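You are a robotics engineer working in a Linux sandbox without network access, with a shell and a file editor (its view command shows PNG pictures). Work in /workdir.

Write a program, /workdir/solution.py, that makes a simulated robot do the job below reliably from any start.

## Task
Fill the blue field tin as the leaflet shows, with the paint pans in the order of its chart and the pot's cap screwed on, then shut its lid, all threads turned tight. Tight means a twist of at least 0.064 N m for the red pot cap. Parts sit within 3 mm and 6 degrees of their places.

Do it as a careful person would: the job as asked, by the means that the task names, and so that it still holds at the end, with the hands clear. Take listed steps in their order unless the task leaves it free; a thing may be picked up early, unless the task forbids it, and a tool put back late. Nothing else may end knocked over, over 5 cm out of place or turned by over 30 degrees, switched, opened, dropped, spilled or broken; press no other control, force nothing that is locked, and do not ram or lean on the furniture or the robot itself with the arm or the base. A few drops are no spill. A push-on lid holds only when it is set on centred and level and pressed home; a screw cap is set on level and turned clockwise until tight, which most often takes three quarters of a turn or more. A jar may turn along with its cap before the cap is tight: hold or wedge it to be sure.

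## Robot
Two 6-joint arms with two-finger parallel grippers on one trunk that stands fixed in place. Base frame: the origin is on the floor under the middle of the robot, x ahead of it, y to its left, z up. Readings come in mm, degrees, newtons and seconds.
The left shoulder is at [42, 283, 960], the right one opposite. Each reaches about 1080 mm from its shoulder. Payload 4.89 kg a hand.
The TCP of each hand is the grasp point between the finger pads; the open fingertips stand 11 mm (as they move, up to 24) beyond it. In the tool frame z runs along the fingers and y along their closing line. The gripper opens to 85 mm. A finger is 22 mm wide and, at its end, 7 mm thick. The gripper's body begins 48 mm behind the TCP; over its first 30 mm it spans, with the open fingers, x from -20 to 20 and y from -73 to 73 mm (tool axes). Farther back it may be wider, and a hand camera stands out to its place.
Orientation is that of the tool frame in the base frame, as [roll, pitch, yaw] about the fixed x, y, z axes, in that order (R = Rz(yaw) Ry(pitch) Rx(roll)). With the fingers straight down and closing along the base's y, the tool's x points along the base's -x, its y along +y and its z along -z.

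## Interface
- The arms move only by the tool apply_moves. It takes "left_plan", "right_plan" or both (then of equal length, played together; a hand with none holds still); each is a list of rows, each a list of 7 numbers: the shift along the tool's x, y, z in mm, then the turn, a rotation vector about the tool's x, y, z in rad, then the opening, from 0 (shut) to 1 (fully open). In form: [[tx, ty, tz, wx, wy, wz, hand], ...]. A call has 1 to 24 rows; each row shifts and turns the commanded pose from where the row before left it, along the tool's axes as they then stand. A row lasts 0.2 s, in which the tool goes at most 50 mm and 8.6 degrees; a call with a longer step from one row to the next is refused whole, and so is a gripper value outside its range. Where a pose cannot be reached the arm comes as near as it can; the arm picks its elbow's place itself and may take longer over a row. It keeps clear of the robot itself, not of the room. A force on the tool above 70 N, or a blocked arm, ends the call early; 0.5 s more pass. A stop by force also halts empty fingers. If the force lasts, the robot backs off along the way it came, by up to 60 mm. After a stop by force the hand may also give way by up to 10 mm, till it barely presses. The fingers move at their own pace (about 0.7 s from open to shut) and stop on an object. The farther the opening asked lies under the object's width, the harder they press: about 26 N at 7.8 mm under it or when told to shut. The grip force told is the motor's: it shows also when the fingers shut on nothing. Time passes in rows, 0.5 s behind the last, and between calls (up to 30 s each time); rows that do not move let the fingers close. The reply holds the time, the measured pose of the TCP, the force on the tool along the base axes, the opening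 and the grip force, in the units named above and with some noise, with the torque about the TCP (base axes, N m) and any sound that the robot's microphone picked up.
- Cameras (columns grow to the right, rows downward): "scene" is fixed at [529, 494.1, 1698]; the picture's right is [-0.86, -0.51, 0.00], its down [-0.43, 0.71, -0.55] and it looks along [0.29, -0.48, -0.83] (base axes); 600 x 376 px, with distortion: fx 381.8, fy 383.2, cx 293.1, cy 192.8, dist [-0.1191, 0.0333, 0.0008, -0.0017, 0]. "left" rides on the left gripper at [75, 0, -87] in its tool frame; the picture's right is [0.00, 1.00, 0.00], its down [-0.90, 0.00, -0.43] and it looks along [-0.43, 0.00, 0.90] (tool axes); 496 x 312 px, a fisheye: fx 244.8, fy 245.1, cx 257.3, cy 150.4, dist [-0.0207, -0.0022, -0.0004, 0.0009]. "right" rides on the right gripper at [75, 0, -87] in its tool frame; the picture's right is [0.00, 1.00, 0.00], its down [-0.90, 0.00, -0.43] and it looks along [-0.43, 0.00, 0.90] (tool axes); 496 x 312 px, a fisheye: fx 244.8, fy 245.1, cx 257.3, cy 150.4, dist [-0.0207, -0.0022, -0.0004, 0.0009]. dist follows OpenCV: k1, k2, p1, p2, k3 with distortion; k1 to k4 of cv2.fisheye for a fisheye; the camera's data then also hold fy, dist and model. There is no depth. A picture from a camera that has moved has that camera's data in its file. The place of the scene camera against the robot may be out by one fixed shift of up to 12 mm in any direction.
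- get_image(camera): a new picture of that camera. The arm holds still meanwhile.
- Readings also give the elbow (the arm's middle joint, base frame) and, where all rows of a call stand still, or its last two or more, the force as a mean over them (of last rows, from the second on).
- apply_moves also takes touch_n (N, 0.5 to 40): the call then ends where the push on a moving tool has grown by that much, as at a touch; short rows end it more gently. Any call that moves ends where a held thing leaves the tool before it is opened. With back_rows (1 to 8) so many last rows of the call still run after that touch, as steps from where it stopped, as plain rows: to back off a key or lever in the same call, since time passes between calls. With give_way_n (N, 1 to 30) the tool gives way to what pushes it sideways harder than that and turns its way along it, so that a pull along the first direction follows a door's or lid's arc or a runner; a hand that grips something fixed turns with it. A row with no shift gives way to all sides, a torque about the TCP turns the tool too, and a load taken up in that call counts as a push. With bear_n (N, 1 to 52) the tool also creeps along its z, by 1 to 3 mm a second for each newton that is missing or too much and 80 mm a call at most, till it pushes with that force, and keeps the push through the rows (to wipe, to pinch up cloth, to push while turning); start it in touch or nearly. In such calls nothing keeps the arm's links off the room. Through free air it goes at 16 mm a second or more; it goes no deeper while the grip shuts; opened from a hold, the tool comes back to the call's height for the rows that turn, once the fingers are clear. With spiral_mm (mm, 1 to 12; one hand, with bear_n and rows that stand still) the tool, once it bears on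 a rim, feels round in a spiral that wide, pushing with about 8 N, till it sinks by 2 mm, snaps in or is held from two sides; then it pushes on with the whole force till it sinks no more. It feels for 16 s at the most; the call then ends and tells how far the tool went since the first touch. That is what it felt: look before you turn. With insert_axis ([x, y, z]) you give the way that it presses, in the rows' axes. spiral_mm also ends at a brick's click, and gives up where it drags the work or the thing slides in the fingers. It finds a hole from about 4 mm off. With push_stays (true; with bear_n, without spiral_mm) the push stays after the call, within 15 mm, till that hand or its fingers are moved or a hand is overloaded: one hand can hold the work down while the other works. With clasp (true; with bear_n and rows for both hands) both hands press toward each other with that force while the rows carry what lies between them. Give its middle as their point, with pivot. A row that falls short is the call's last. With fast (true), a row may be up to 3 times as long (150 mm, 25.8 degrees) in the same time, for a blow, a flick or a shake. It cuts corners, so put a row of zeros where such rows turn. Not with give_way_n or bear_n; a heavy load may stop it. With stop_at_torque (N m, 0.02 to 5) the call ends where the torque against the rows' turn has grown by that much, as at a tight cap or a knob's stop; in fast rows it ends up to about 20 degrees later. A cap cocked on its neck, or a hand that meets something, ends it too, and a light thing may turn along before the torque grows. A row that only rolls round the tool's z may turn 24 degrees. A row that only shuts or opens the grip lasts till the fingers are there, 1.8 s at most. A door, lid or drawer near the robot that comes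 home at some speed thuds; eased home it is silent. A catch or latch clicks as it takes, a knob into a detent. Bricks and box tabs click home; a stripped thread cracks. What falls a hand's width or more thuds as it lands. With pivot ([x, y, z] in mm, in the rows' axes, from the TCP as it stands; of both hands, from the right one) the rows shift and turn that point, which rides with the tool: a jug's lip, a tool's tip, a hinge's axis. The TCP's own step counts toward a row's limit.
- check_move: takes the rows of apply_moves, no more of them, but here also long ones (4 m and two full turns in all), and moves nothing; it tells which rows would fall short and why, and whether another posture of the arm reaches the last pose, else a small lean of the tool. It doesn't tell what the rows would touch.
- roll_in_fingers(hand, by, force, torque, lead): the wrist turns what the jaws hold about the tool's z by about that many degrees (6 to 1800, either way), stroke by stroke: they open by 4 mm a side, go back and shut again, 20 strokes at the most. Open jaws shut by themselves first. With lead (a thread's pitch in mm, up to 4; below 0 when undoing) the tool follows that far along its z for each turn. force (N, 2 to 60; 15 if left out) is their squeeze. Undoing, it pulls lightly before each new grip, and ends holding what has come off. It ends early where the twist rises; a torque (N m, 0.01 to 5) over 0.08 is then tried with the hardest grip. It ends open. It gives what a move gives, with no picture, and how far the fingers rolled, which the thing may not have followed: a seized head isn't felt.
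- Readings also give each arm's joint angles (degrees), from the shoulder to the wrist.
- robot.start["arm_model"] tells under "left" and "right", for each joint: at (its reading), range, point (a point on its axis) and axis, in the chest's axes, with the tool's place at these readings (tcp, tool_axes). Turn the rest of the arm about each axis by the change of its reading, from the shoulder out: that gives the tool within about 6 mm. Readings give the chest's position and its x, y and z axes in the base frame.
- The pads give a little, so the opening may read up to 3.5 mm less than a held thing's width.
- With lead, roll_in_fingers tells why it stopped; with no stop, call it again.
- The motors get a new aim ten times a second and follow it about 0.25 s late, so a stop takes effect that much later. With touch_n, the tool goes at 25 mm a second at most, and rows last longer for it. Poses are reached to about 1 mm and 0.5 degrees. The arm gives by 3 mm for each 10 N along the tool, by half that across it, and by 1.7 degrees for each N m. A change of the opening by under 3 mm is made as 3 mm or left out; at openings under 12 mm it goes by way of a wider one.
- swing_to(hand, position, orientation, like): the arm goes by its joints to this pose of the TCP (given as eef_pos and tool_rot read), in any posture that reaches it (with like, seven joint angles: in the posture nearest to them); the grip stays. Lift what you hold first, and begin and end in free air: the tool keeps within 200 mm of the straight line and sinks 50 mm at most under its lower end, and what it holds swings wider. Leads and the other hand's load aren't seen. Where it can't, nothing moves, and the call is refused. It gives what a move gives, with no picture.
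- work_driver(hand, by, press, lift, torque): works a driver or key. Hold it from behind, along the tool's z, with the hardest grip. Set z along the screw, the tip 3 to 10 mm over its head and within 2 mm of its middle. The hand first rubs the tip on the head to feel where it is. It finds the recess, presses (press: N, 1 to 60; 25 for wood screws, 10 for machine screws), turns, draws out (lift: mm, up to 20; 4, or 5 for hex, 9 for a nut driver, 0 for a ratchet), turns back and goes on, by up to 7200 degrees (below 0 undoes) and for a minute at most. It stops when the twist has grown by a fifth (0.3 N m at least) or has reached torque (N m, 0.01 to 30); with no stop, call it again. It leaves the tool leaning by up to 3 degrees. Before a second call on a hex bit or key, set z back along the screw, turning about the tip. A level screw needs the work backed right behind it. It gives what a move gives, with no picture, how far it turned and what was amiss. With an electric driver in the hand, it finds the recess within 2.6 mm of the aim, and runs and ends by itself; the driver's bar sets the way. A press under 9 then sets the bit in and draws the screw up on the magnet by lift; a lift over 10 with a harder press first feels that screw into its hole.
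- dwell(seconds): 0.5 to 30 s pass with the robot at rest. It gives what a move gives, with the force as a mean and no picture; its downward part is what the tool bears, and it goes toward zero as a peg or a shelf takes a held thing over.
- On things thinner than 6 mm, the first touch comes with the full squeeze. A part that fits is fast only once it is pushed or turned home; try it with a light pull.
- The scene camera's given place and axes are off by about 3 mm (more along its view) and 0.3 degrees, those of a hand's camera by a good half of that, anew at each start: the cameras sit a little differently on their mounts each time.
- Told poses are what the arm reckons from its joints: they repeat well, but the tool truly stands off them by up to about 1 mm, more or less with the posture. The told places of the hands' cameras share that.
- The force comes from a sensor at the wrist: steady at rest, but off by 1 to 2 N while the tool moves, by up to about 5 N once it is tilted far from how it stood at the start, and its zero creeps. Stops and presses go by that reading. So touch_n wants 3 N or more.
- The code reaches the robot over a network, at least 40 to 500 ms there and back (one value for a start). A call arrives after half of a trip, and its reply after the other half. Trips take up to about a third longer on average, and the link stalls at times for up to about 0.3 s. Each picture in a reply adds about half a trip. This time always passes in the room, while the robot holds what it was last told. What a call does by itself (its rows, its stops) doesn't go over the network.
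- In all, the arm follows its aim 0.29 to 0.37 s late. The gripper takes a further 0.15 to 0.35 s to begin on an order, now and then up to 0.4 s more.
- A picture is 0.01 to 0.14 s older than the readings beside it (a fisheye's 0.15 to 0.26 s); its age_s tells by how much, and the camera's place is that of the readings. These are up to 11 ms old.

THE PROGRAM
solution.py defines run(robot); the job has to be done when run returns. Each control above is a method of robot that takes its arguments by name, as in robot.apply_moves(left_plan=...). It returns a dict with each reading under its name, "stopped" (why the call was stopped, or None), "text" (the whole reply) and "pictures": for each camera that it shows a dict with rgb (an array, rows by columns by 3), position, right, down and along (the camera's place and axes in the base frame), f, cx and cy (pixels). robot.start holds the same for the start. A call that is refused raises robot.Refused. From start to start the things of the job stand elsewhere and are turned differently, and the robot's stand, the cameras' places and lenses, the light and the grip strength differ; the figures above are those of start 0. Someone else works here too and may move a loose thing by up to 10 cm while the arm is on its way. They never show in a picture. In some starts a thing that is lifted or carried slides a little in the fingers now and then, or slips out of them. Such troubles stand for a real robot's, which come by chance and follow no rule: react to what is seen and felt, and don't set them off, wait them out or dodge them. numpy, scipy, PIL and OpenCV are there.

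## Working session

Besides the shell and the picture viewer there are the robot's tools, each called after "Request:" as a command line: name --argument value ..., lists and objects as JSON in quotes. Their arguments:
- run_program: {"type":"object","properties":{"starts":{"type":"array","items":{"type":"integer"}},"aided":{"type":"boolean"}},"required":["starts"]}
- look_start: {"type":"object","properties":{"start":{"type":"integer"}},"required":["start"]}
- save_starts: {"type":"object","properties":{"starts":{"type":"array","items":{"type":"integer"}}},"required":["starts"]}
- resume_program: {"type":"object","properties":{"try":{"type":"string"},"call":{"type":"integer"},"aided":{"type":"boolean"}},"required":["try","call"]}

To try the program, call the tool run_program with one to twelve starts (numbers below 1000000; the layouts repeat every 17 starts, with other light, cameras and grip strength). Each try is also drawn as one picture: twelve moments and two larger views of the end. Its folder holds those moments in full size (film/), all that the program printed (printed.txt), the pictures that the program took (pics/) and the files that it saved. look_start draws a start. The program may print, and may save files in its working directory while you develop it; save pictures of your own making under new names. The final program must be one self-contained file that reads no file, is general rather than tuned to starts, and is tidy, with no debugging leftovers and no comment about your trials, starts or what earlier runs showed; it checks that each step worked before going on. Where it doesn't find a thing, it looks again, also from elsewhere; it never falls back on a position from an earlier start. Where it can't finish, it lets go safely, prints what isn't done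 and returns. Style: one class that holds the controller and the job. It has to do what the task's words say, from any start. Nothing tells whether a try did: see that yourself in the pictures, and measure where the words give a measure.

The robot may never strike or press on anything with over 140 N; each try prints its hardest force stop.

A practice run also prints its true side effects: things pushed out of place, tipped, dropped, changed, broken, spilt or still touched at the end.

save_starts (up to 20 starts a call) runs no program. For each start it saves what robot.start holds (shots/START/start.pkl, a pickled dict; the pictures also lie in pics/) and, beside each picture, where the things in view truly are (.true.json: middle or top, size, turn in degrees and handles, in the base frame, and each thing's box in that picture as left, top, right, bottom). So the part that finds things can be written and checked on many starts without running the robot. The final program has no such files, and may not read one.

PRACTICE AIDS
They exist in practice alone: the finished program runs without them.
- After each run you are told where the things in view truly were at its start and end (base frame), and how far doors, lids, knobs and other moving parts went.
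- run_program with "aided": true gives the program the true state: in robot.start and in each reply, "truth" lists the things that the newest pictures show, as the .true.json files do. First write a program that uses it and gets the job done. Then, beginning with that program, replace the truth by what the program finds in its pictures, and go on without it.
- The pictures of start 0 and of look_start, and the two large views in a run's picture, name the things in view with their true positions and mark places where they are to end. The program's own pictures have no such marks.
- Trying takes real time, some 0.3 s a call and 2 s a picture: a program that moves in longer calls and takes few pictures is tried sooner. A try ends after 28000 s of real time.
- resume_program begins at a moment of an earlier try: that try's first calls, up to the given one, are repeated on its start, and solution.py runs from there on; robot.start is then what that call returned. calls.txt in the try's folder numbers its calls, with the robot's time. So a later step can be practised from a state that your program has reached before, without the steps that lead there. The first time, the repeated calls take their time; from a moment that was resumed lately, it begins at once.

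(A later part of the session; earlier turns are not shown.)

```bash
cd /workdir; sed -n 760,1260p /tmp/final_check.py
```

```text
            arm.force, arm.torque = (np.array(reply[name + key]) for key in ("_contact_force", "_ft_torque"))

    def move(self, arm, *path, step=40.0, degrees=8.0, rest=0, **options):
        """Moves the hand through the poses, halting at each. Tells whether it got there without a stop."""
        poses = [arm.aim]
        for k, target in enumerate(path):
            poses += poses[-1:] * (k > 0) + self.between(arm, poses[-1], target, step, degrees)
        return self.play(arm, poses[1:] + poses[-1:] * rest, **options)

    def between(self, arm, A, B, step, degrees):
        """Poses on the way from A to B, turning the way round that the wrist allows."""
        ends = []
        for T in (A, B):
            (lean, yaw), wrist = lean_and_yaw(T), self.wrist(arm, T)
            ends.append(np.r_[T[:3, 3], lean, yaw + 360 * round((wrist.heading + wrist.roll - yaw) / 360)])
        change = ends[1] - ends[0]
        rows = max(np.linalg.norm(change[:3]) / step, (np.linalg.norm(change[3:6]) + abs(change[6])) / degrees)
        return [pose(p[:3], turn(p[3:6], 1) @ turn(Z, p[6]) @ DOWN)
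                for p in np.linspace(*ends, max(1, int(np.ceil(rows))) + 1)[1:]]

    def play(self, arm, poses, **options):
        """Sends one row for each pose; a push (bear_n) goes straight down. Tells whether nothing stopped the hand."""
        steps = [untwist(inverse(a) @ b) for a, b in zip([arm.aim] + poses, poses)]
        rows = [[*map(float, d[:3]), *map(float, np.radians(d[3:])), float(arm.opening) / 85] for d in steps]
        pushes = "bear_n" in options
        if pushes:
            options["insert_axis"] = (-arm.aim[2, :3]).tolist()
        for k in range(0, len(rows), 24):
            try:
                self.read(self.robot.apply_moves(**{arm.name + "_plan": rows[k:k + 24]}, **options))
            except self.robot.Refused as refusal:
                arm.aim = arm.tool
                raise Setback(f"a move was refused ({refusal})") from refusal
            short = not pushes and np.linalg.norm(arm.tool[:3, 3] - poses[:k + 24][-1][:3, 3]) > 15
            if short or self.reply["stopped"] or "out of reach" in self.reply["text"]:
                arm.aim = arm.tool
                return False
        arm.aim = arm.tool if pushes else poses[-1]
        return True

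    def go(self, arm, *path, **options):
        if not self.move(arm, *path, **options):
            raise Setback(f"the {arm.name} hand did not get through: {self.reply['stopped'] or 'out of reach'}")

    def feel(self, arm, target, step, touch_n):
        """Goes toward a pose. Gives the hand's place at a touch that a second try bears out; None if it got there."""
        touch = None
        while not self.move(arm, target, step=step, touch_n=touch_n):
            if touch is not None and (arm.tool[:3, 3] - touch) @ unit(target[:3, 3] - touch) < 1.5:
                return touch
            touch = arm.tool[:3, 3]

    def trim(self, arm):
        """Takes out what the hand is off from its aim."""
        target = arm.aim
        for _ in range(2):
            error = untwist(inverse(arm.tool) @ target)
            if np.linalg.norm(error[:3]) < 0.5 and np.linalg.norm(error[3:]) < 0.7:
                break
            arm.aim = arm.tool
            self.go(arm, target, rest=1)

    def set_grip(self, arm, opening):
        arm.opening = min(85.0, opening)
        if not self.move(arm, rest=1):
            self.move(arm, rest=1)

    def look(self, arm):
        """Takes a picture. Its place is tied to the hand's own reading, by which the hand is steered."""
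        picture = self.robot.get_image(camera=arm.name)["pictures"][arm.name]
        tool = pose(arm.tool[:3, 3], (camera_pose(picture) @ inverse(arm.mount))[:3, :3])
        view = make_view(picture, tool, arm.mount, arm.width, arm.error)
        view.mat = self.mat and mat_colour(view, self.mat, self.blocks(self.things))
        return view

    def look_from(self, arm, T, opening=85.0):
        """Takes a picture from the pose, or from a near one that the hand can get to."""
        inward = unit((arm.shoulder - T[:3, 3]) * [1, 1, 0])
        places = (self.eased(arm, shifted(T, d * (Z + inward)), opening) for d in (0, 20, 40))
        self.travel(arm, *places, opening=opening)
        return self.look(arm)

    def eased(self, arm, T, opening):
        """A pose near the given one that is within reach, with room for the fingers to open and close."""
        body = np.vstack([gripper_boxes(width) for width in np.linspace(15, opening, 4)])
        for _ in range(60):
            outward, roll = unit((T[:3, 3] - arm.shoulder) * [1, 1, 0]), self.wrist(arm, T).roll
            if abs(roll) > WRIST - SPARE:
                T = T @ pose(rotation=turn(Z, 3 * np.sign(roll)))
            elif not self.reaches(arm, T, SPARE):
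                leaning = pose(T[:3, 3], turn(np.cross(outward, Z), 4) @ T[:3, :3])
                T = leaning if lean_of(T) < 22 else shifted(T, -8 * outward)
            elif self.tin is not None and gap(self.hand_boxes(arm, T, body), self.obstacles()) < 8:
                T = shifted(T, 8 * Z)
            else:
                break
        return T

    def wrist(self, arm, T):
        """For a pose of the hand: the heading of the arm, the roll of its last joint, and the joint at which the
        forearm meets the wrist, with its y axis across the arm."""
        centre = T[:3, 3] - 242 * T[:3, 2]
        x, y, _ = centre - arm.shoulder
        heading = np.arctan2(y, x) + arm.side * np.arcsin(min(1, 133.9 / np.hypot(x, y)))
        across = np.array([-np.sin(heading), np.cos(heading), 0])
        link = unit(np.cross(T[:3, 2], across))
        roll = np.arctan2(-link @ T[:3, 1], -link @ T[:3, 0])
        return SimpleNamespace(heading=np.degrees(heading), roll=np.degrees(roll),
                               joint=pose(centre - 99.7 * link, np.c_[link, across, np.cross(link, across)]))

    def reaches(self, arm, T, spare=0):
        """Whether the arm, with its elbow up, reaches a pose with something to spare (mm and half degrees)."""
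        wrist = self.wrist(arm, T)
        stretch = np.linalg.norm(np.cross(wrist.joint[:3, 3] - arm.shoulder, wrist.joint[:3, 1]))
        return stretch < 812 - spare and abs(wrist.roll) < WRIST - spare / 2

    def body(self, arm):
        """The boxes of the gripper and of its load, in the tool's frame."""
        load = [moved_boxes(arm.held, KINDS[arm.load.kind].box)] if arm.load else []
        return np.vstack([gripper_boxes(max(arm.opening, arm.width)), *load])

    def hand_boxes(self, arm, T, body):
        """The boxes of a hand at a pose, with those of its wrist."""
        joints = box(-60, 60, -50 * arm.side, 185 * arm.side, -50, 50, self.wrist(arm, T).joint)
        return np.vstack([moved_boxes(T, body), joints])

    def blocks(self, things):
        """The boxes of the tin and of some parts."""
        return np.vstack([moved_boxes(self.tin, tin_boxes(self.lid)), boxes_of(things)])

    def obstacles(self, *without):
        others = [t for t in self.things if not any(t is w for w in without)]
        holder = [self.hand_boxes(self.holder, self.holder.tool, gripper_boxes(LID_JAWS))] if self.holder else []
        return np.vstack([self.blocks(others), *self.fixtures, *holder])

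    def ways(self, start, target):
        """Ways from one pose to another, the plain ones first: straight, over the top, round the front of the lid,
        and the same after drawing the hand back at either end."""
        def in_front(T):
            return shifted(T, -max(0, apply(inverse(self.tin), T[:3, 3])[0] + 20) * self.tin[:3, 0])

        for out, back in sorted(itertools.product((0, 70, 150), repeat=2), key=sum):
            ends = backed_off(start, out), backed_off(target, back)
            top = max(T[2, 3] for T in ends)
            for level in (None, top, top + 30, self.tin[2, 3] + 175, top + 70, top + 130):
                a, b = (T if level is None else pose([*T[:2, 3], level], T[:3, :3]) for T in ends)
                for detour in ([], [in_front(a)], [in_front(b)], [in_front(a), in_front(b)]):
                    path = [start, ends[0], a, *detour, b, ends[1], target]
                    yield [q for p, q in zip(path, path[1:]) if not np.allclose(p, q)] or [target]

    def route(self, arm, start, target, body, world):
        """The first way between two poses that keeps the boxes of the hand clear; None if there is none. Only near
        an end that is tight itself may the way be as tight."""
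        def clearance(T):
            return gap(self.hand_boxes(arm, T, body), world)

        def need(T):
            return min([ROOM] + [room for end, room in ends if np.linalg.norm(T[:3, 3] - end) < 90]) - 0.5

        ends, spare = [(T[:3, 3], clearance(T)) for T in (start, target)], 0 if self.reaches(arm, start) else -9
        for path in self.ways(start, target):
            poses = (T for p, q in zip([start] + path, path) for T in self.between(arm, p, q, 8, 5))
            if all(self.reaches(arm, T, spare) and clearance(T) > need(T) for T in poses):
                return path

    def travel(self, arm, *targets, opening=None):
        """Goes to the first of the poses to which a way keeps the hand and its load clear of everything known.
        For a new opening, the fingers close before they set out or open once they are there."""
        opening = opening or arm.opening
        if opening < arm.opening:
            self.set_grip(arm, opening)
        paths = (self.route(arm, arm.aim, T, self.body(arm), self.obstacles(arm.load)) for T in targets)
        path = targets[:1] if self.tin is None else next(filter(None, paths), None)
        if path is None:
            raise Setback(f"the {arm.name} hand has no free way")
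        self.go(arm, *path, step=30 if arm.load else 40, rest=2)
        if opening > arm.opening:
            self.set_grip(arm, opening)

    def use(self, arm):
        """Makes room for one arm and takes over the height of the mat as that arm has felt it."""
        if self.arm is not arm and self.arm is not self.holder:
            self.travel(self.arm, self.waiting_pose(self.arm))
        self.arm = arm
        if arm.level is not None:
            self.mat.pose[2, 3] = arm.level
            self.set_tin(shifted(self.tin, (arm.level - self.tin[2, 3]) * Z))

    def other(self, arm):
        return self.arms["right" if arm.name == "left" else "left"]

    def waiting_pose(self, arm):
        _, y, z = (0, 0, 790) if self.mat is None else self.mat.pose[:3, 3]
        return downward([470, y + 450 * arm.side, z + 250])

    def may_work(self, arm, point):
        """Whether the hand can work at a point without getting near the other, waiting hand."""
        return arm is not self.holder and arm.side * apply(inverse(self.mat.pose), point)[1] > -240

    def too_far(self, arm, point):
        """By how much a point on the mat is too far for the hand to stand upright over it."""
        return max(0, np.linalg.norm((point - arm.shoulder)[:2]) - 900)

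    def serves(self, arm, point):
        """Whether the hand can work at a point from straight above."""
        return self.may_work(arm, point) and all(self.reaches(arm, downward(point + z * Z), SPARE) for z in (15, 80))

    # ---- finding things ----

    def facing(self):
        """1 if the open tin faces the robot, -1 if it has its hinge toward the robot."""
        return np.sign(self.tin[0, 0])

    def over_tin(self, arm, x, y, z, yaw=0):
        """A pose of the hand in the tin's frame, with y counted toward the arm's own side."""
        return self.tin @ downward([x, y * arm.side * self.facing(), z], yaw)

    def yaw_over_tin(self, T):
        return lean_and_yaw(inverse(self.tin) @ T)[1]

    def in_tin(self, T):
        return bool((np.abs(apply(inverse(self.tin), T[:3, 3])[:2]) < [62, 117]).all())

    def behind_lid(self, half_width=190):
        return area_at(self.tin, 160, 0, 120, half_width)

    def set_tin(self, tin):
        for thing in self.things:
            if self.in_tin(thing.pose):
                thing.pose = tin @ inverse(self.tin) @ thing.pose
        self.tin = tin

    def search_tin(self, arm):
        """Looks for the tin from high up, from several places if need be, and once more from above where it seems
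        to be. The camera looks along the hinge, so that the chart shows whichever way round the tin stands."""
        height = arm.level or 760

        def look_at(x, y, z):
            found = find_tin(self.look_from(arm, downward([x, y, height + z], -90 * arm.side), arm.opening), height)
            return found

        for x, y in ((750, 80), (700, -40), (820, -20), (660, 130), (800, 180), (600, 0), (750, -140)):
            rough = look_at(x, y * arm.side, 290)
            if rough.pose is not None:
                found = look_at(*rough.pose[:2, 3], 235)
                if found.support > FOUND:
                    found.pose[2, 3] = arm.level or found.pose[2, 3]
                    return self.set_tin(found.pose)
        raise Setback("the tin is not to be seen")

    def track_tin(self, views, spread=3.0, height=0.01):
        """Measures the tin's pose anew, helped by the pans that sit in it; fails if it is not where it was."""
        filled = [slot for slot in self.slots if slot.kind == "pan" and slot.thing]
        seated = [placed(shifted(slot.pose, -6.5 * Z), PAINT_EDGES[::2]) for slot in filled]
        found = fit(np.vstack([TIN_EDGES, *seated]), self.tin, views,
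                    [spread, spread, height, 0.01, 0.01, spread / 2], (5, 3, 2, 1.5, 1, 1),
                    moved_boxes(pose(-2 * Z), boxes_of(self.things)))
        if found.support > FOUND:
            self.set_tin(found.pose)
        return found.support > FOUND

    def calibrate_arm(self, arm):
        """Measures how the hand's camera sits, and feels the height of the tin's floor. Fails if the tin moves."""
        views = []
        for y, z, yaw in ((20, 180, 0), (10, 75, 85), (10, 75, 0), (10, 75, -85)):
            views.append(self.look_from(arm, self.over_tin(arm, -20, y, z, yaw), 38))
            if not self.track_tin(views[-1:], 6, 5):
                return False
        tin, _, support = calibrate(views, self.tin, False)
        spot = tin @ downward([-27 * self.facing(), 0.8, FLOOR + fingertip(38)])
        self.travel(arm, shifted(spot, 45 * Z))
        self.go(arm, shifted(spot, 12 * Z), rest=1)
        touch = self.feel(arm, shifted(spot, -10 * Z), 1.5, 4)
        self.go(arm, shifted(spot, 45 * Z))
        if touch is None:
            return False
        tin[2, 3] = touch[2] - fingertip(arm.width) - FLOOR
        self.tin, arm.error, support = calibrate(views, tin, True)
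        views.append(self.look_from(arm, self.tin @ downward([35, 12, 165])))
        if not (support > FOUND and self.track_tin(views[-1:])):
            return False
        arm.level, arm.chart = self.tin[2, 3], (self.tin.copy(), [views[0], views[-1]])
        return True

    def survey_views(self, arm, frame, again=0):
        places = ([(-30, 200, 175, 0), (-30, 370, 175, 0), (30, 285, 175, 0)],
                  [(0, 190, 140, -50), (60, 260, 140, 60), (0, 440, 160, 0), (-50, 300, 140, 0)],
                  [(-50, 60, 190, 0), (50, 200, 170, -70), (40, 420, 170, 40), (-60, 480, 200, 0)])[again % 3]
        return [self.look_from(arm, frame @ downward([x, y * arm.side, z], yaw * arm.side)) for x, y, z, yaw in places]

    def side_of(self, arm):
        return area_at(self.mat.pose, 35, 250 * arm.side, 195, 250)

    def take_stock(self, area, views):
        """Replaces what is known of the loose parts in an area by what the views show. A second round, with the
        parts found so far left out, finds those that touch them."""
        views, seen = [v for v in views if v.mat is not None], []
        self.things = [t for t in self.things if self.in_tin(t.pose) or over_edge(area, t.pose[:3, 3]) > 0]
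        for _ in range(2):
            loose, new = [t for t in self.things if not self.in_tin(t.pose)], []
            for view in views:
                for spot in spots(view, self.mat, area, np.vstack([self.blocks([]), *self.leaflet]), boxes_of(loose)):
                    if spot.width > 8 and 15 < spot.length < 190 and not self.in_tin(pose(spot.point)) and all(
                            np.linalg.norm(spot.point - s.point) > 6 for s in seen + new):
                        new.append(spot)
            seen, blocks = seen + new, self.blocks(loose)
            found = [recognise("brush", brush_guesses(s, self.mat), views, blocks) for s in new
                     if s.length > 80 and s.width < 35]
            found += [recognise(kind, guesses(kind, s, self.mat), views, blocks) for s in new if s.length < 62
                      for kind in KINDS if kind != "brush"]
            for thing in sorted(found, key=lambda f: -f.evidence):
                if thing.support > FOUND and thing.evidence > 8:
                    self.add(thing, views)

    def add(self, thing, views):
        """Takes up a newly seen part, unless something known is in its place or close looks there have failed."""
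        known = boxes_of(self.things) if self.in_tin(thing.pose) else self.blocks(self.things)
        if gap(boxes_of([thing]), np.vstack([known, *self.leaflet])) < -6:
            return
        if thing.kind != "pan" and any(t.kind == thing.kind for t in self.things):
            return
        if sum(np.linalg.norm(thing.pose[:3, 3] - point) < 10 for point in self.doubts) > 1:
            return
        self.refit(thing, views)
        self.things.append(thing)

    def look_inside(self, arm, side):
        """A record of the tin's contents: two views from above one of its ends."""
        for _ in range(2):
            views = [self.look_from(arm, self.tin @ downward([x, 20 * side, 85], -yaw * side))
                     for x, yaw in ((-35, 75), (15, 105))]
            if self.track_tin(views):
                return SimpleNamespace(arm=arm, side=side, tin=self.tin.copy(), views=views)
            self.search_tin(arm)
        raise Setback("the tin cannot be measured")

    def search_inside(self, lost):
        """Looks for a part that has fallen into the tin, where the tin differs from its last record."""
        arm = self.record.arm
        self.open_lid()
        self.use(arm)
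        now = self.look_inside(arm, self.record.side)
        spot = new_spot(self.record, now)
        if spot is not None:
            views = now.views + [self.look_from(arm, downward(spot.point + 75 * Z, yaw)) for yaw in (75 * now.side, 0)]
            found = recognise(lost.kind, fallen_guesses(lost.kind, spot), views, self.blocks(self.things), 3)
            found.paint = lost.paint
            if found.support > FOUND:
                self.add(found, views)

    def refit(self, thing, views):
        """Measures the pose of a lying part anew, helped by what it must be lying on."""
        edges, blocks = KINDS[thing.kind].edges, self.blocks([t for t in self.things if t is not thing])
        reaches = (5, 3, 2, 1.5, 1, 1)
        best = fit(edges, thing.pose, views, [3, 3, 1.5, 4, 4, 6], reaches, blocks)
        thing.flat = thing.kind == "brush"
        if thing.kind == "brush":
            best.pose = unrolled(best.pose)
        elif not self.in_tin(thing.pose):
            best.evidence -= 8 + 0.2 * abs(best.evidence)
            for T, flat in [*rests(thing.kind, best.pose, self.mat), *rests(thing.kind, thing.pose, self.mat)]:
                spread = [3, 3, 0.1, 0.1, 0.1, 6] if flat else [3, 3, 0.3, 2, 2, 6]
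                found = fit(edges, T, views, spread, reaches, blocks)
                found.evidence += 5 * flat
                if found.evidence > best.evidence:
                    best, thing.flat = found, flat
        thing.pose, thing.support = best.pose, best.support
        paint = paint_of(thing.pose, views, blocks)
        thing.paint = thing.paint if paint is None else paint

    def arms_near(self, T):
        """Both arms, first the one on whose side of the mat the pose lies."""
        return sorted(self.arms.values(), key=lambda arm: -arm.side * apply(inverse(self.mat.pose), T[:3, 3])[1])

    def prepare(self):
        """Finds the tin, the mat, the leaflet and the parts, and reads the chart in the lid."""
        left, right = self.arms.values()
        self.park()
        self.arm, self.things = left, []
        self.search_tin(left)
        frame, surveys = self.tin @ pose(40 * X, turn(Z, 90 - 90 * self.facing())), {}
        for arm in (left, right):
            self.arm = arm
            for attempt in itertools.count():
                if self.calibrate_arm(arm):
                    break
                if attempt == 3:
                    raise Setback("the tin could not be measured")
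                self.search_tin(arm)
            surveys[arm.name] = self.survey_views(arm, frame)
            if arm is left:
                self.travel(arm, frame @ downward([-90, 340, 175]))
        views, blocks = sum(surveys.values(), []), self.blocks([])
        self.mat = area_at(frame, 0, 0, 90, 330)
        for view in views:
            view.mat = mat_colour(view, self.mat, blocks)
        self.mat = find_mat(views, frame, blocks)
        self.mat.pose[2, 3] = right.level
        self.leaflet = leaflet_boxes(views, self.mat, blocks)
        self.fixtures = [box(-400, 600, -900, 900, -50, -MAT_THICKNESS, self.mat.pose),
                         box(*np.c_[-self.mat.half, self.mat.half].ravel(), -MAT_THICKNESS, 0, self.mat.pose),
                         *self.leaflet]
        for arm in (left, right):
            self.mat.pose[2, 3] = arm.level
            self.take_stock(self.side_of(arm), surveys[arm.name])
        self.read_chart()
        self.use(right)
        self.record = self.look_inside(right, -self.facing())
        for thing in self.things:
            if thing.kind == "brush":
                self.fixtures += [box(x - 4, x + 4, -12, 12, -12, 3, thing.pose) for x in (-50, 50)]

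    def read_chart(self):
        for slot, (x, y, z) in zip(self.slots, SWATCHES):
            colours = []
            for tin, views in (arm.chart for arm in self.arms.values()):
                for view in views:
                    view.mat = mat_colour(view, self.mat, moved_boxes(tin, tin_boxes(LID_OPEN)))
                colours.append(face_colour(tin @ lid_pose(LID_OPEN) @ pose([x, y, 0]), z, -1, views))
            colours = [c for c in colours if c is not None]
            if not colours:
                raise Setback("the chart in the lid could not be read")
            slot.swatch = np.mean(colours, axis=0)

    def part_for(self, slot):
        """The loose part that belongs in a slot; pans are shared out by their likeness to the chart."""
        loose = [t for t in self.things if t.kind == slot.kind and not any(s.thing is t for s in self.slots)]
        if slot.kind != "pan" or not loose:
            return loose[0] if loose else None
        empty = [s for s in self.slots if s.kind == "pan" and s.thing is None]
        gaps = np.array([[min(5, colour_gap(t.paint, s.swatch)) for t in loose] for s in empty])
        for i, j in zip(*linear_sum_assignment(gaps ** 2 - [4 * t.support for t in loose])):
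            if empty[i] is slot and gaps[i, j] < 4:
                return loose[j]

    # ---- planning ----

    def awkwardness(self, arm, T, widths, world, wanted, exits, spare):
        """A cost for working the fingers between two widths at a pose and leaving it by the given shifts. It is
        infinite if that cannot be done with `spare` mm of reach and a tenth as much room."""
        if lean_of(T) > 68 - spare or not all(self.reaches(arm, shifted(T, d), spare) for d in (0, *exits)):
            return np.inf
        body = np.vstack([gripper_boxes(widths[0])[:8:4], gripper_boxes(widths[1])])
        clearance = min(gap(self.hand_boxes(arm, shifted(T, d), body), world) for d in (0, *exits))
        if clearance < 0.15 * spare - 0.7:
            return np.inf
        return 3 * max(0, wanted - clearance) + 0.1 * lean_of(T) + 0.005 * abs(lean_and_yaw(T)[1])

    def best_goal(self, arm, grip, width, goals, world, spare):
        """The best of the poses, each with a cost, in which a part held by that grip could be set down."""
        best = (np.inf, None)
        for cost, goal in goals:
            T = goal @ grip
            if cost + 0.15 * lean_of(T) < best[0] and not (self.in_tin(goal) and lean_of(T) > 40 - spare):
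                cost += 0.05 * lean_of(T) + self.awkwardness(arm, T, (width - 2, width + 5), world, 2,
                                                             [15 * Z, 32 * Z], spare)
                best = min(best, (cost, goal), key=lambda b: b[0])
        return best

    def plan(self, arm, thing, goals, crosswise, under=None):
        """The best way to take a part so that it can be set down in one of the goals; None if there is none."""
        kind, world = KINDS[thing.kind], self.obstacles(thing)
        world_at_goal = self.obstacles(thing, under)
        options = [(cost + 0.1 * lean_of(thing.pose @ S @ grip), n, S, grip, width)
                   for n, (cost, grip, width) in enumerate(grasps(thing.kind, crosswise)) for S in kind.alike
                   if lean_of(thing.pose @ S @ grip) <= 60]
        best, places = SimpleNamespace(cost=np.inf), {}
        for cost, n, S, grip, width in sorted(options, key=lambda o: o[0]):
            if cost >= best.cost:
                break
            if n not in places:
                places[n] = self.best_goal(arm, grip, width, goals, world_at_goal, SPARE)
            T = thing.pose @ S @ grip
            cost += places[n][0] - 0.1 * lean_of(T)
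            for margin, extra in ((14, 0), (8, 2), (4, 5)):
                if cost + extra < best.cost:
                    total = cost + extra + self.awkwardness(arm, T, (width - 2, width + margin), world, 3,
                                                            [-20 * T[:3, 2], -45 * T[:3, 2], 20 * Z, 40 * Z], SPARE)
                    if total < best.cost:
                        best = SimpleNamespace(cost=total, turned=S, grip=grip, width=width, opening=width + margin,
                                               goal=places[n][1])
        return best if best.cost < np.inf and self.has_ways(arm, thing, best, world_at_goal) else None

    def has_ways(self, arm, thing, plan, world):
        """Whether the hand can get to a part, and on with it, as a plan has it."""
        at_part, body = thing.pose @ plan.turned @ plan.grip, gripper_boxes(plan.opening)
        loaded = np.vstack([gripper_boxes(plan.width), moved_boxes(inverse(plan.grip), KINDS[thing.kind].box)])
        return (self.route(arm, self.waiting_pose(arm), backed_off(at_part, 45), body, world) and self.route(
            arm, shifted(at_part, CARRY * Z), shifted(plan.goal @ plan.grip, CARRY * Z), loaded, world))

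    def goals(self, slot):
        place = self.tin @ slot.pose
        if slot.kind == "cap":
            place[:2, 3] = apply(self.under(slot).pose, 12 * Z)[:2]
        return [(0, place @ S) for S in KINDS[slot.kind].alike]

    def under(self, slot):
        """The pot, for the slot of the cap."""
        return next(s.thing for s in self.slots if s.kind == "pot") if slot.kind == "cap" else None

    def direct_plan(self, arm, thing, slot):
```

```bash
cd /workdir; sed -n 1260,1780p /tmp/final_check.py
```

```text
    def direct_plan(self, arm, thing, slot):
        """A plan to take a part straight to its slot. The cap is left to an arm that can stand upright over it."""
        point = apply(self.tin, slot.pose[:3, 3])
        if self.holder or slot.kind == "cap" and self.serves(self.other(arm), point) > self.serves(arm, point):
            return None
        return self.plan(arm, thing, self.goals(slot), False, self.under(slot))

    def free_spots(self, arm, taker, thing):
        """Places on the mat with room for one arm to set a part down and for the same or the other to take it."""
        world = np.vstack([self.blocks([t for t in self.things if t is not thing]), *self.fixtures[2:]])
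        ys = np.outer(sorted({arm.side, taker.side}), np.arange(100, 331, 10.0)).ravel()
        chosen = []

        def rating(p):
            room = gap(box(-1, 1, -1, 1, 0, 99, pose(p))[None], world)
            return (room > 22, self.serves(taker, p), self.serves(arm, p),
                    min(70, room) - 0.7 * self.too_far(arm, p) - 0.02 * np.linalg.norm(p - thing.pose[:3, 3]))

        points = grid(self.mat.pose, np.arange(-70, 61, 10.0), ys, 0).reshape(-1, 3)
        for point in sorted(points, key=rating, reverse=True):
            if all(np.linalg.norm(point - other) > 35 for other in chosen):
                chosen.append(point)
        return chosen[:4]

    def onward_cost(self, arm, thing, slot, T):
        """The cost of taking a part straight to its slot if it lay at the pose T."""
        lying, thing.pose = thing.pose, T
        plan = self.may_work(arm, T[:3, 3]) and self.direct_plan(arm, thing, slot)
        thing.pose = lying
        return plan.cost if plan else np.inf

    def staging_goals(self, taker, thing, slot, spot, attitudes):
        """Poses, each with a cost, in which to set a part down; from a slant it drops onto its nearest face."""
        kind, goals = KINDS[thing.kind], []
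        period, slants = 360 // (kind.turns or 12), [(0, X), *itertools.product((15, 30), (X, -X, Y, -Y))]
        for yaw in range(0, period, 30):
            onward = 0
            if attitudes is UPRIGHT and not self.holder:
                onward = self.onward_cost(taker, thing, slot, pose(spot + kind.size[2] / 2 * Z, turn(Z, yaw)))
                onward = onward if thing.flat and tilt_of(thing.pose) < 45 else min(onward, 40)
            for (slant, axis), more, attitude in itertools.product(slants, range(0, 360, period), attitudes):
                R = turn(Z, yaw + more) @ turn(axis, slant) @ attitude
                goals.append((onward + 0.15 * slant, pose(spot + half_height(thing.kind, R) * Z, R)))
        return sorted((goal for goal in goals if goal[0] < np.inf), key=lambda goal: goal[0])

    def staging_plan(self, arm, thing, slot, attitudes):
        """A plan to set a part aside in one of the attitudes, for the other arm if the slot is far for this one."""
        takers, plans = [arm], []
        if not (self.holder or self.serves(arm, apply(self.tin, slot.pose[:3, 3]))):
            takers.append(self.other(arm))
        for taker in takers:
            for spot in self.free_spots(arm, taker, thing):
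                goals = self.staging_goals(taker, thing, slot, spot, attitudes)
                plan = goals and self.plan(arm, thing, goals, True)
                if plan and plan.cost < 20:
                    return plan
                plans += [plan] if plan else []
        return min(plans, key=lambda plan: plan.cost, default=None)

    # ---- handling ----

    def choose_plan(self, thing, slot):
        """A plan for one of the arms to take a part to its slot or, where one grip cannot do that, to a place from
        which it can be done. Where the lid is in the way, the other hand holds it down."""
        arms = self.arms_near(thing.pose)
        for attitudes, arm in itertools.product(([], UPRIGHT, TOPPLED), arms):
            if not self.may_work(arm, thing.pose[:3, 3]) or attitudes is TOPPLED and tilt_of(thing.pose) < 45:
                continue
            plan = self.staging_plan(arm, thing, slot, attitudes) if attitudes else self.direct_plan(arm, thing, slot)
            if plan:
                plan.arm, plan.direct = arm, not attitudes
                return plan
        if self.holder is arms[1] or over_edge(self.behind_lid(), thing.pose[:3, 3]) > 0:
            raise Impasse(f"the {slot.name} cannot be taken where it lies")
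        self.lower_lid(arms[1])
        return self.choose_plan(thing, slot)

    def approach(self, thing, slot):
        """Brings a hand over a part, looking again from near by. Gives the plan for taking it."""
        views = []

        def measure():
            before = thing.pose
            self.refit(thing, views)
            change = np.linalg.norm(untwist(inverse(before) @ thing.pose).reshape(2, 3), axis=1)
            if thing.support < FOUND - 0.05 or change[0] > 10:
                self.doubts.append(before[:3, 3])
                raise Setback(f"the {slot.name} is not where it was")
            if self.part_for(slot) is not thing:
                raise Setback(f"from near by the {slot.name} has another colour")
            return (change < [3, 5]).all()

        if not thing.flat:
            self.use(next(arm for arm in self.arms_near(thing.pose) if arm is not self.holder))
            views += [self.look_from(self.arm, downward(thing.pose[:3, 3] + 85 * Z, yaw), 50) for yaw in (70, -70)]
            measure()
        for _ in range(3):
            plan = self.choose_plan(thing, slot)
            self.use(plan.arm)
            self.travel(plan.arm, backed_off(thing.pose @ plan.turned @ plan.grip, 45), opening=plan.opening)
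            views.append(self.look(plan.arm))
            if measure():
                return plan
        raise Setback(f"the {slot.name} cannot be measured")

    def grip_at(self, arm, thing, plan):
        """Shuts the fingers on a part. Gives the pose of the hand in which the part sits as planned."""
        target = thing.pose @ plan.turned @ plan.grip
        if self.feel(arm, target, 4, 6) is not None:
            raise Setback(f"the fingers meet something on their way to the {thing.kind}")
        self.trim(arm)
        self.set_grip(arm, plan.width - SQUEEZE)
        if not (self.holds(arm) and plan.width - SQUEEZE < arm.width < plan.width + 3):
            self.set_grip(arm, plan.opening)
            raise Setback(f"the fingers did not shut well on the {thing.kind}")
        return target

    def pick(self, arm, thing, plan):
        """Grips a part and lifts it. A narrow grip on the round brush is above its middle, and is made anew lower."""
        self.go(arm, backed_off(thing.pose @ plan.turned @ plan.grip, 18))
        target = self.grip_at(arm, thing, plan)
        for _ in range(2):
            if thing.kind == "brush" and arm.width < plan.width - 0.55:
                self.set_grip(arm, plan.opening)
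                thing.pose = shifted(thing.pose, -1.2 * Z)
                target = self.grip_at(arm, thing, plan)
        off = (inverse(arm.tool) @ target)[:3, 3]
        arm.load, arm.held = thing, shifted(inverse(plan.grip), off * [1, 0, 1])
        self.lift(arm, thing)
        self.track_load(arm, self.look(arm))

    def lift(self, arm, thing):
        """Lifts the load to where it is carried. If there is room, it is taken away from the table's edge as well."""
        rise = max(15, self.tin[2, 3] + CARRY + half_height(thing.kind, thing.pose[:3, :3]) - thing.pose[2, 3]) * Z
        from_edge = apply(inverse(self.mat.pose), thing.pose[:3, 3])[0] + self.mat.half[0]
        way = shifted(arm.aim, 15 * Z), shifted(arm.aim, rise + (55 - from_edge) * self.mat.pose[:3, 0])
        inward = from_edge < 35 and all(gap(self.hand_boxes(arm, T, self.body(arm)), self.obstacles(thing)) > 4
                                        for T in self.between(arm, *way, 6, 5))
        self.go(arm, *(way if inward else [shifted(arm.aim, rise)]), step=25 if inward else 15, rest=2)

    def holds(self, arm):
        return self.reply[arm.name + "_grasp_force"] > 1 and arm.width > arm.opening + 0.3

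    def track_load(self, arm, view):
        """Measures how the held part sits between the fingers, where it may have slid down or swung."""
        thing, frame = arm.load, view.tool
        down, fits = -frame[2, :3] * [1, 0, 1], []
        for slid, swung in ((0, 0), (4, 0), (8, 0), (0, 15), (0, -15), (4, 15), (4, -15)):
            start = frame @ pose(arm.held[:3, 3] + slid * down, turn(Y, swung) @ arm.held[:3, :3])
            found = fit(KINDS[thing.kind].edges, start, [view], [2, 0.4, 0.5, 0.5, 3, 1], (5, 3, 2, 1.5, 1, 1),
                        axes=frame[:3, :3])
            stray = np.linalg.norm(found.pose[:3, 3] - start[:3, 3])
            fits.append((found.support - 0.04 * stray - 0.01 * slid - 0.25 * bool(slid or swung), found))
        best = max(fits, key=lambda f: f[0])[1]
        if best.support < FOUND - 0.15:
            raise Setback("the part is not between the fingers as it should be")
        thing.pose, arm.held = best.pose, inverse(frame) @ best.pose

    def lower(self, arm, target, beyond=3.0):
        """Lowers the load over the target till it touches."""
        self.go(arm, pose([*target[:2, 3], arm.aim[2, 3]], target[:3, :3]))
        if self.feel(arm, shifted(target, 7 * Z), 5, 5) is None:
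            self.trim(arm)
            self.move(arm, shifted(target, -beyond * Z), step=1.5, touch_n=4)

    def press_in(self, arm, target):
        """Presses the load into its place. Where it stays on a rim, the side push of the rim's bevel or else the
        torque tells which way it has to go. Gives how far above the target it ends."""
        aim, press = target, KINDS[arm.load.kind].press
        for attempt in range(3):
            if attempt:
                self.go(arm, shifted(arm.aim, 5 * Z), step=3)
            self.lower(arm, aim)
            force, torque = arm.force, arm.torque
            self.move(arm, rest=9, bear_n=press)
            if not self.holds(arm):
                raise Setback(f"the {arm.load.kind} has slipped out of the fingers")
            force, torque, height = arm.force - force, arm.torque - torque, arm.tool[2, 3] - target[2, 3]
            if height < SEATED:
                break
            side_push = force * [1, 1, 0]
            way = 0.8 * unit(side_push) if np.linalg.norm(side_push) > 0.2 * press else 1.6 * unit(np.cross(torque, Z))
            aim = pose([*arm.tool[:2, 3], target[2, 3]] + way, target[:3, :3])
        return height

    def release(self, arm, rise=35.0):
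        arm.load.pose = arm.tool @ arm.held
        self.set_grip(arm, arm.opening + SQUEEZE + 5)
        arm.load = None
        self.go(arm, shifted(arm.aim, rise * Z), step=10, rest=2)

    def seat_for(self, arm, slot):
        """The pose of the hand that puts its load into the slot."""
        grip, goals = inverse(arm.held), []
        for _, goal in self.goals(slot):
            yaw = self.yaw_over_tin(goal @ grip)
            wanted = self.yaw_over_tin(arm.aim) if self.in_tin(arm.aim) else 0 if slot.kind == "cap" else yaw
            goals.append((0.2 * abs(yaw - wanted), goal))
        _, goal = self.best_goal(arm, grip, arm.width, goals, self.obstacles(arm.load, self.under(slot)), 0)
        if goal is None:
            raise Setback(f"the {slot.name} does not go in as it is held")
        return goal @ grip

    def hover(self, arm, slot):
        """Brings the load over its slot, and measures both in one picture."""
        rise = max(CARRY - slot.pose[2, 3] + KINDS[slot.kind].size[2] / 2, 18)
        for _ in range(3):
            self.travel(arm, shifted(self.seat_for(arm, slot), rise * Z))
            view = self.look(arm)
            self.track_load(arm, view)
            if self.track_tin([view]):
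                return
            self.search_tin(arm)
        raise Setback("the tin cannot be measured")

    def insert(self, arm, thing, slot):
        for attempt in range(2):
            if attempt:
                self.go(arm, shifted(arm.aim, 20 * Z), step=10)
            self.hover(arm, slot)
            height = self.press_in(arm, self.seat_for(arm, slot))
            if height < SEATED or slot.kind == "cap" and height < 3:
                break
        if height > 6:
            raise Setback(f"the {slot.name} does not go down into its place")
        if slot.kind == "cap":
            self.screw(arm)
        self.release(arm)
        side = np.sign(slot.pose[1, 3] if abs(slot.pose[1, 3]) > 20 else -self.yaw_over_tin(arm.aim))
        record = self.look_inside(arm, side or 1)
        self.check(thing, slot, record.views, KINDS[slot.kind].leeway)
        if slot.thing is not None:
            self.record = record

    def turn_cap(self, arm, degrees, rest=0, **options):
        """Turns the held cap clockwise about its axis while bearing on it. Tells whether nothing stopped that."""
        axis = pose(apply(arm.tool, arm.held[:3, 3]))
        angles = np.linspace(0, degrees, int(degrees / 7) + 2)[1:]
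        path = [axis @ pose(rotation=turn(Z, -a)) @ inverse(axis) @ arm.aim for a in angles]
        return self.play(arm, path + path[-1:] * rest, bear_n=8, **options)

    def free_turn(self, arm, way):
        """How far the hand can turn clockwise (way 1) or back (way -1) before its wrist or the lid stops it.
        A leaning hand would swing its wrist out, so it only starts the thread."""
        limit = min(WRIST - 3 + way * self.wrist(arm, arm.aim).roll, STROKE + way * self.yaw_over_tin(arm.aim))
        return np.clip(limit, 0, 10 if way > 0 and lean_of(arm.aim) > 6 else np.inf)

    def screw(self, arm):
        """Screws the held cap on, stroke by stroke. Once it gets stiff, small steps go on till the twist is tight."""
        width, free = KINDS["cap"].size[0], arm.torque[2]
        for _ in range(14):
            if not self.turn_cap(arm, self.free_turn(arm, 1), stop_at_torque=0.06):
                twists = []
                while len(twists) < 15 and self.free_turn(arm, 1) > 0:
                    self.turn_cap(arm, 2, rest=4)
                    twists.append(arm.torque[2] - free)
                    if len(twists) > 1 and min(twists[-2:]) > TIGHT:
                        return
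            self.set_grip(arm, width + 10)
            above = [*apply(arm.tool, arm.held[:3, 3])[:2], self.tin[2, 3] + 24.5 + fingertip(width)]
            self.go(arm, downward(above, lean_and_yaw(arm.aim)[1] + self.free_turn(arm, -1)))
            self.trim(arm)
            free = arm.torque[2]
            self.set_grip(arm, width - SQUEEZE)
            arm.held[:2, 3] = 0
        raise Setback("the cap does not get tight")

    def check(self, thing, slot, views, leeway):
        """Measures a part that was put into a slot, and marks the slot as filled only if it sits well."""
        kind = KINDS[thing.kind]
        goal = min((T for _, T in self.goals(slot)), key=lambda T: np.linalg.norm(untwist(inverse(T) @ thing.pose)))
        goal = shifted(goal, -THREAD * Z * (slot.kind == "cap"))
        blocks = self.blocks([t for t in self.things if t is not thing and t is not self.under(slot)])
        found = None
        for start in [goal] + [goal @ pose(2 * Z, turn(axis, 12)) for axis in (X, -X, Y, -Y)]:
            other = fit(kind.seated, start, views, [2, 2, 2, 6, 6, 4], (4, 3, 2, 1.5, 1, 1), blocks)
            if found is None or other.support > found.support + 0.1:
                found = other
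        off = untwist(inverse(goal) @ found.pose) * [1, 1, 1, slot.kind != "brush", 1, kind.turns > 0]
        edge_lifted = off[2] + np.radians(np.abs(off[3:5])) @ kind.size[1::-1] / 2 > 1
        off[3:5] *= edge_lifted
        sits = found.support > FOUND and (np.linalg.norm(off.reshape(2, 3), axis=1) < leeway).all()
        slot.thing = thing if sits else None
        thing.pose, thing.flat = (goal, True) if sits else (found.pose, False)
        if found.support < FOUND:
            raise Setback(f"the {slot.name} is not to be seen in its place")

    def set_aside(self, arm, goal, grip):
        """Puts the load down. Where that cannot be done as the load is held, the hand keeps to the planned grip."""
        self.travel(arm, *(shifted(goal @ hold, CARRY * Z) for hold in (inverse(arm.held), grip)))
        self.lower(arm, shifted(arm.aim, -CARRY * Z), 8)
        self.release(arm)

    def draw_tin(self):
        """Slides the tin a little toward the robot by one of the brush's cradles, if there is room for that."""
        arm, y = min(itertools.product(self.arms.values(), CRADLES),
                     key=lambda pair: self.too_far(pair[0], apply(self.tin, pair[1] * Y)))
        self.find_tin_again(arm)
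        tips = self.tin @ pose([0, y, 19], turn(Z, 90 - 90 * self.facing()))
        holds = (backed_off(tips @ pose(rotation=turn(Y, -lean) @ DOWN), fingertip(5)) for lean in (0, 4, 8, 12))
        holds = [T for T in holds if self.awkwardness(arm, T, (9, 25), self.obstacles(), 0, [45 * Z], SPARE) < np.inf]
        loose = boxes_of([t for t in self.things if not self.in_tin(t.pose)])
        pulls = [d for d in (38, 25) if gap(moved_boxes(shifted(self.tin, -d * X), tin_boxes(self.lid)), loose) > 5]
        if holds and pulls:
            self.travel(arm, shifted(holds[0], 45 * Z), opening=25)
            if self.feel(arm, holds[0], 5, 6) is not None:
                raise Setback("the fingers meet something on their way to the cradle")
            self.set_grip(arm, 0)
            self.drawn = True
            self.move(arm, shifted(holds[0], -pulls[0] * X), step=4, touch_n=20)
            self.set_grip(arm, 25)
            self.set_tin(shifted(self.tin, (arm.tool[0, 3] - holds[0][0, 3]) * X))
            self.go(arm, shifted(arm.aim, 45 * Z), step=10)
            self.find_tin_again(arm)

    def bring(self, thing, slot):
        if not self.drawn and all(self.too_far(arm, apply(self.tin, slot.pose[:3, 3])) for arm in self.arms.values()):
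            self.draw_tin()
        if over_edge(self.behind_lid(), thing.pose[:3, 3]) > 0:
            self.open_lid()
        elif self.holder is None and self.facing() > 0 and over_edge(self.behind_lid(110), thing.pose[:3, 3]) < -25:
            self.lower_lid(self.arms_near(thing.pose)[1])
        plan = self.approach(thing, slot)
        self.pick(plan.arm, thing, plan)
        if plan.direct:
            self.insert(plan.arm, thing, slot)
        else:
            self.set_aside(plan.arm, plan.goal, plan.grip)
            self.use(self.arms_near(plan.goal)[0])
            self.take_stock(self.side_of(self.arm), self.survey_views(self.arm, self.mat.pose))
            self.open_lid()

    def let_go(self):
        """After a setback: draws the hand back, and puts down on the mat whatever it still holds."""
        arm, thing = self.arm, self.arm.load
        if thing is not None:
            thing.pose = arm.tool @ arm.held
            if not self.holds(arm):
                arm.load = None
        if arm is not self.holder:
            self.move(arm, backed_off(arm.tool, 20), shifted(backed_off(arm.tool, 20), 20 * Z), step=10, touch_n=10)
        if arm.load is not None:
            R = (downward([0, 0, 0]) @ arm.held)[:3, :3]
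            spot = self.free_spots(arm, arm, thing)[0]
            self.set_aside(arm, pose(spot + half_height(thing.kind, R) * Z, R), inverse(arm.held))

    def find_tin_again(self, arm):
        self.open_lid()
        self.use(arm)
        if not self.track_tin([self.look_from(arm, self.over_tin(arm, -30, 20, 170))]):
            self.search_tin(arm)

    def search_side(self, arm, lost, again):
        """Looks anew at this arm's side of the table, and with more care round the place where a part was lost."""
        self.find_tin_again(arm)
        views = self.survey_views(arm, self.mat.pose, again)
        if lost is not None and not self.in_tin(lost.pose) and self.arms_near(lost.pose)[0] is arm:
            above = np.r_[lost.pose[:2, 3], self.tin[2, 3] + 150]
            views += [self.look_from(arm, downward(above, yaw)) for yaw in (80, -80)]
        self.take_stock(self.side_of(arm), views)

    def search_behind(self):
        """Has one hand hold the lid down while the other looks at what the lid has hidden."""
        if self.holder is None:
            self.lower_lid(self.hand_for_lid(list(self.arms.values())))
        arm = self.other(self.holder)
        self.use(arm)
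        views = [self.look_from(arm, self.over_tin(arm, x, y, 120, yaw * arm.side * self.facing()))
                 for x, y, yaw in ((110, 90, 0), (170, 70, -80), (150, -20, -65))]
        self.take_stock(self.behind_lid(), views)

    def find_again(self, slot, lost, again):
        """Looks for a slot's part, first where it was last known to be and then everywhere else."""
        near, far = self.arms_near(lost.pose if lost else self.arm.tool)
        self.things = [t for t in self.things if t is not lost]
        searches = {1: lambda: self.search_side(near, lost, again), 3: lambda: self.search_side(far, lost, again),
                    0 if self.holder else 4: self.search_behind}
        if lost is not None:
            searches[0 if self.in_tin(lost.pose) else 2] = lambda: self.search_inside(lost)
        for rank in sorted(searches):
            searches[rank]()
            if self.part_for(slot) is not None:
                return
        self.doubts.clear()

    def fill(self, slot):
        """Tries to put the slot's part in, with a fresh look after each setback."""
        last, upset, searches = None, False, 0
        self.doubts.clear()
        for _ in range(12):
            try:
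                if upset:
                    self.let_go()
                if upset or self.part_for(slot) is None:
                    self.find_again(slot, last, searches)
                upset = False
                if self.part_for(slot) is None:
                    searches += 1
                else:
                    last = self.part_for(slot)
                    self.bring(last, slot)
            except Setback as setback:
                print(f"Trying again: {setback}.")
                upset, searches = True, searches + isinstance(setback, Impasse)
            if slot.thing is not None or searches == 3:
                break
        if upset:
            self.let_go()

    def fill_all(self, slots):
        """Fills the empty slots kind by kind; what does not work gets a second turn after the others of its kind."""
        for kind in KINDS:
            group = [slot for slot in slots if slot.kind == kind]
            for slot in 2 * group:
                if slot.thing is None:
                    self.fill(slot)
            for slot in group:
                if slot.thing is None:
                    raise Setback(f"the {slot.name} could not be put in")

    def inspect(self):
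        """Checks once more all that is in the tin; the pot is judged by its cap, which hides it."""
        self.find_tin_again(self.arm)
        views = [view for side in (1, -1) for view in self.look_inside(self.arm, side).views]
        for slot in self.slots:
            if slot.thing is not None and slot.kind != "pot":
                self.check(slot.thing, slot, views, (3, 6))

    def hold_for(self, arm, degrees, drawn):
        return self.tin @ lid_hold(degrees, drawn, arm.side * self.facing(), self.facing())

    def hand_for_lid(self, arms):
        """The first of the arms that can get to the open lid; the very first if none can."""
        def gets_there(arm):
            hold = self.hold_for(arm, LID_OPEN, 0.5)
            return self.reaches(arm, hold, SPARE) and self.route(
                arm, self.waiting_pose(arm), backed_off(hold, 55), gripper_boxes(LID_JAWS), self.obstacles())

        return next(filter(gets_there, arms), arms[0])

    def lead_lid(self, holds):
        """Leads the lid through some holds, each an angle and which finger lies against the lid."""
        arm = self.holder
        path = [arm.aim] + [self.hold_for(arm, *hold) for hold in holds]
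        self.play(arm, [T for a, b in zip(path, path[1:]) for T in self.between(arm, a, b, 5, 4)], touch_n=12)

    def lower_lid(self, arm):
        """Takes the open lid's side loosely between the jaws and eases it down till it rests on the lower finger."""
        self.find_tin_again(arm)
        self.travel(arm, backed_off(self.hold_for(arm, LID_OPEN, 0.5), 55), opening=LID_JAWS)
        self.holder, self.lid = arm, LID_LOW
        self.lead_lid([(LID_OPEN, 0.5), *((angle, 1) for angle in np.linspace(LID_OPEN, 65, 9)),
                       *((angle, 0) for angle in (55, 47, 39, 31, LID_LOW))])

    def leave_lid(self, degrees):
        arm, self.holder, self.lid = self.holder, None, degrees
        self.go(arm, backed_off(arm.aim, 55), step=10)
        return arm

    def open_lid(self):
        """If a hand holds the lid down, it leads the lid back to its stop."""
        if self.holder is not None:
            self.use(self.holder)
            self.lead_lid([*((angle, 0) for angle in np.linspace(LID_LOW, LID_OPEN, 13)), (LID_OPEN, 0.5)])
            self.find_tin_again(self.leave_lid(LID_OPEN))

    def shut_lid(self):
        """Eases the lid down, and feels whether it is home."""
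        arm = self.hand_for_lid(sorted(self.arms.values(), key=lambda a: np.linalg.norm(a.shoulder - self.tin[:3, 3])))
        self.lower_lid(arm)
        self.lead_lid([(angle, 0) for angle in (16, 11, 7, 4)])
        self.go(arm, shifted(arm.aim, 15 * arm.side * self.facing() * self.tin[:3, 1]), step=3)
        self.leave_lid(LID_OPEN)
        spot = downward(self.over_tin(arm, -30 - 15 * self.facing(), 70, LID_TOP + fingertip(0))[:3, 3])
        arm.opening = 0
        self.go(arm, shifted(arm.aim, 40 * Z), shifted(spot, 60 * Z), rest=2)
        if self.feel(arm, shifted(spot, -5 * Z), 5, 4) is not None:
            self.move(arm, rest=8, bear_n=6)
        height = arm.tool[2, 3] - spot[2, 3]
        self.go(arm, shifted(spot, 60 * Z))
        if height < -2:
            raise Setback("the lid has not come down")
        self.lid = 0 if height < 2 else LID_LOW

    def park(self):
        self.open_lid()
        for arm in sorted(self.arms.values(), key=lambda a: a is not self.arm):
            self.travel(arm, self.waiting_pose(arm))

    def persist(self, step):
        """Does a step, and begins it anew after a setback, twice at most."""
        for _ in range(2):
            try:
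                return step()
            except Setback as setback:
                print(f"Trying again: {setback}.")
                self.let_go()
        step()

    def run(self):
        try:
            self.persist(self.prepare)
            self.fill_all(self.slots[:-1])
            self.persist(self.inspect)
            self.fill_all(self.slots)
            self.persist(self.shut_lid)
        except Setback as setback:
            print(f"Giving up: {setback}.")
        try:
            if self.lid != 0:
                self.let_go()
            self.persist(self.park)
        except Setback as setback:
            print(f"The hands may not be clear: {setback}.")
        undone = [f"the {slot.name} is not in its place" for slot in self.slots if slot.thing is None]
        undone += ["the lid is not shut"] * (self.lid != 0)
        print(f"Not done: {'; '.join(undone)}." if undone else "The tin is filled and shut.")


def run(robot):
    Packer(robot).run()
```

```bash
cd /workdir; sed -n 285,305p runs/037_start198/calls.txt | cut -c1-260; echo; sed -n 303,318p runs/037_start215/calls.txt | cut -c1-260; ls runs/037_start198/pics | sed -n 120,135p; cat my/a3.py; sed -n 1,80p src/dev.py
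```

```text
285 636.4 s apply_moves
286 642.1 s apply_moves
287 643.6 s apply_moves
288 645.7 s apply_moves
289 646.1 s get_image
290 648.1 s apply_moves
291 653.9 s apply_moves
292 655.4 s apply_moves
293 658.1 s apply_moves
294 659.8 s apply_moves
295 662.8 s apply_moves
296 664.2 s apply_moves
297 666.2 s apply_moves
298 671.9 s apply_moves
299 673.3 s apply_moves
300 675.0 s apply_moves
301 675.4 s get_image
302 679.3 s apply_moves
303 679.6 s get_image
304 682.0 s apply_moves
305 682.3 s get_image

303 645.3 s apply_moves
304 646.9 s apply_moves
305 647.2 s get_image
306 649.1 s apply_moves
307 654.9 s apply_moves
308 656.3 s apply_moves
309 658.9 s apply_moves
310 660.5 s apply_moves
311 663.3 s apply_moves
312 665.0 s apply_moves
313 666.8 s apply_moves
314 672.5 s apply_moves
315 673.7 s apply_moves
316 675.3 s apply_moves
317 675.5 s get_image
318 681.3 s apply_moves
301_right.png
304_right.json
304_right.png
310_right.json
310_right.png
312_right.json
312_right.png
324_right.json
324_right.png
326_right.json
326_right.png
333_left.json
333_left.png
345_left.json
345_left.png
347_left.json
import sys; sys.path.insert(0,'my')
from t import *
L=LOG(sys.argv[1]); idx=eval(sys.argv[2]); n=int(sys.argv[3])
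ims=[]
for i in idx:
    if i<len(L):
        im=np.ascontiguousarray(L[i].rgb[:,:,::-1]); cv2.putText(im,str(i),(5,20),0,.6,(0,255,255),1); ims.append(im)
cv2.imwrite('pics/a3.png',tile(ims,n))


import pickle, time, os, traceback
np.set_printoptions(precision=1, suppress=True, linewidth=200)
T0 = time.time(); LOG = []; OUT = []; CALLS = [0]
def _note(self, *a):
    OUT.append('%4d %5.0f ' % (CALLS[0], self.reply.get('clock', 0)) + 'p%-3d ' % (len(LOG) - 1) + ' '.join('%.2f' % x if isinstance(x, float) else str(x).replace('array', '').replace('np.float64', '') for x in a))
def _log(self, arm, picture):
    LOG.append(dict(pic=picture, h=arm.name, w=arm.width, error=arm.error, mount=arm.mount, tool=arm.tool, call=CALLS[0], truth=self.robot.truth, tin=self.tin, held=arm.held if arm.load else None,
                    things=[(t.kind, t.pose, t is arm.load) for t in self.things], mat=self.mat, lid=self.lid))
def _save(self, name):
    os.makedirs('state', exist_ok=True)
    for a in self.arms.values(): a.chart = None
    pickle.dump({k: v for k, v in vars(self).items() if k != 'robot'}, open('state/%d.pkl' % CALLS[0], 'wb')); self.note('SAVED', name)
Packer.note, Packer.log, Packer.save = _note, _log, _save
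class Spy:
    def __init__(s, r): s.r = r; s.start = r.start; s.Refused = r.Refused; s.truth = None
    def __getattr__(s, n):
        f = getattr(s.r, n)
        def g(**k):
            r = f(**k); CALLS[0] += 1; s.truth = r.get('truth')
            if r.get('stopped') and 'as much as was asked' not in r['stopped'] or 'sound' in r['text'].lower() or 'heard' in r['text'].lower(): OUT.append('%4d      REPLY %s' % (CALLS[0], ' | '.join(l for l in r['text'].split('\n') if not l.startswith(('left_', 'right_', 'chest', 'clock')))[:400]))
            return r
        return g
def run(robot):
    spy = Spy(robot)
    try:
        if RESUME:
            job = Packer.__new__(Packer); vars(job).update(pickle.load(open(RESUME[0], 'rb'))); job.robot = spy; CALLS[0] = RESUME[1]
            RESUME[2](job)
        else:
            job = Packer(spy); job.run()
        robot.get_image(camera='scene')
    except Exception:
        OUT.append(traceback.format_exc()); print(traceback.format_exc()[-600:])
    finally:
        pickle.dump(LOG, open('log.pkl', 'wb')); open('notes.txt', 'w').write('\n'.join(OUT) + '\n')
        print('real %.0f s, %d calls, %d pictures' % (time.time() - T0, CALLS[0], len(LOG)))
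RESUME = None
```

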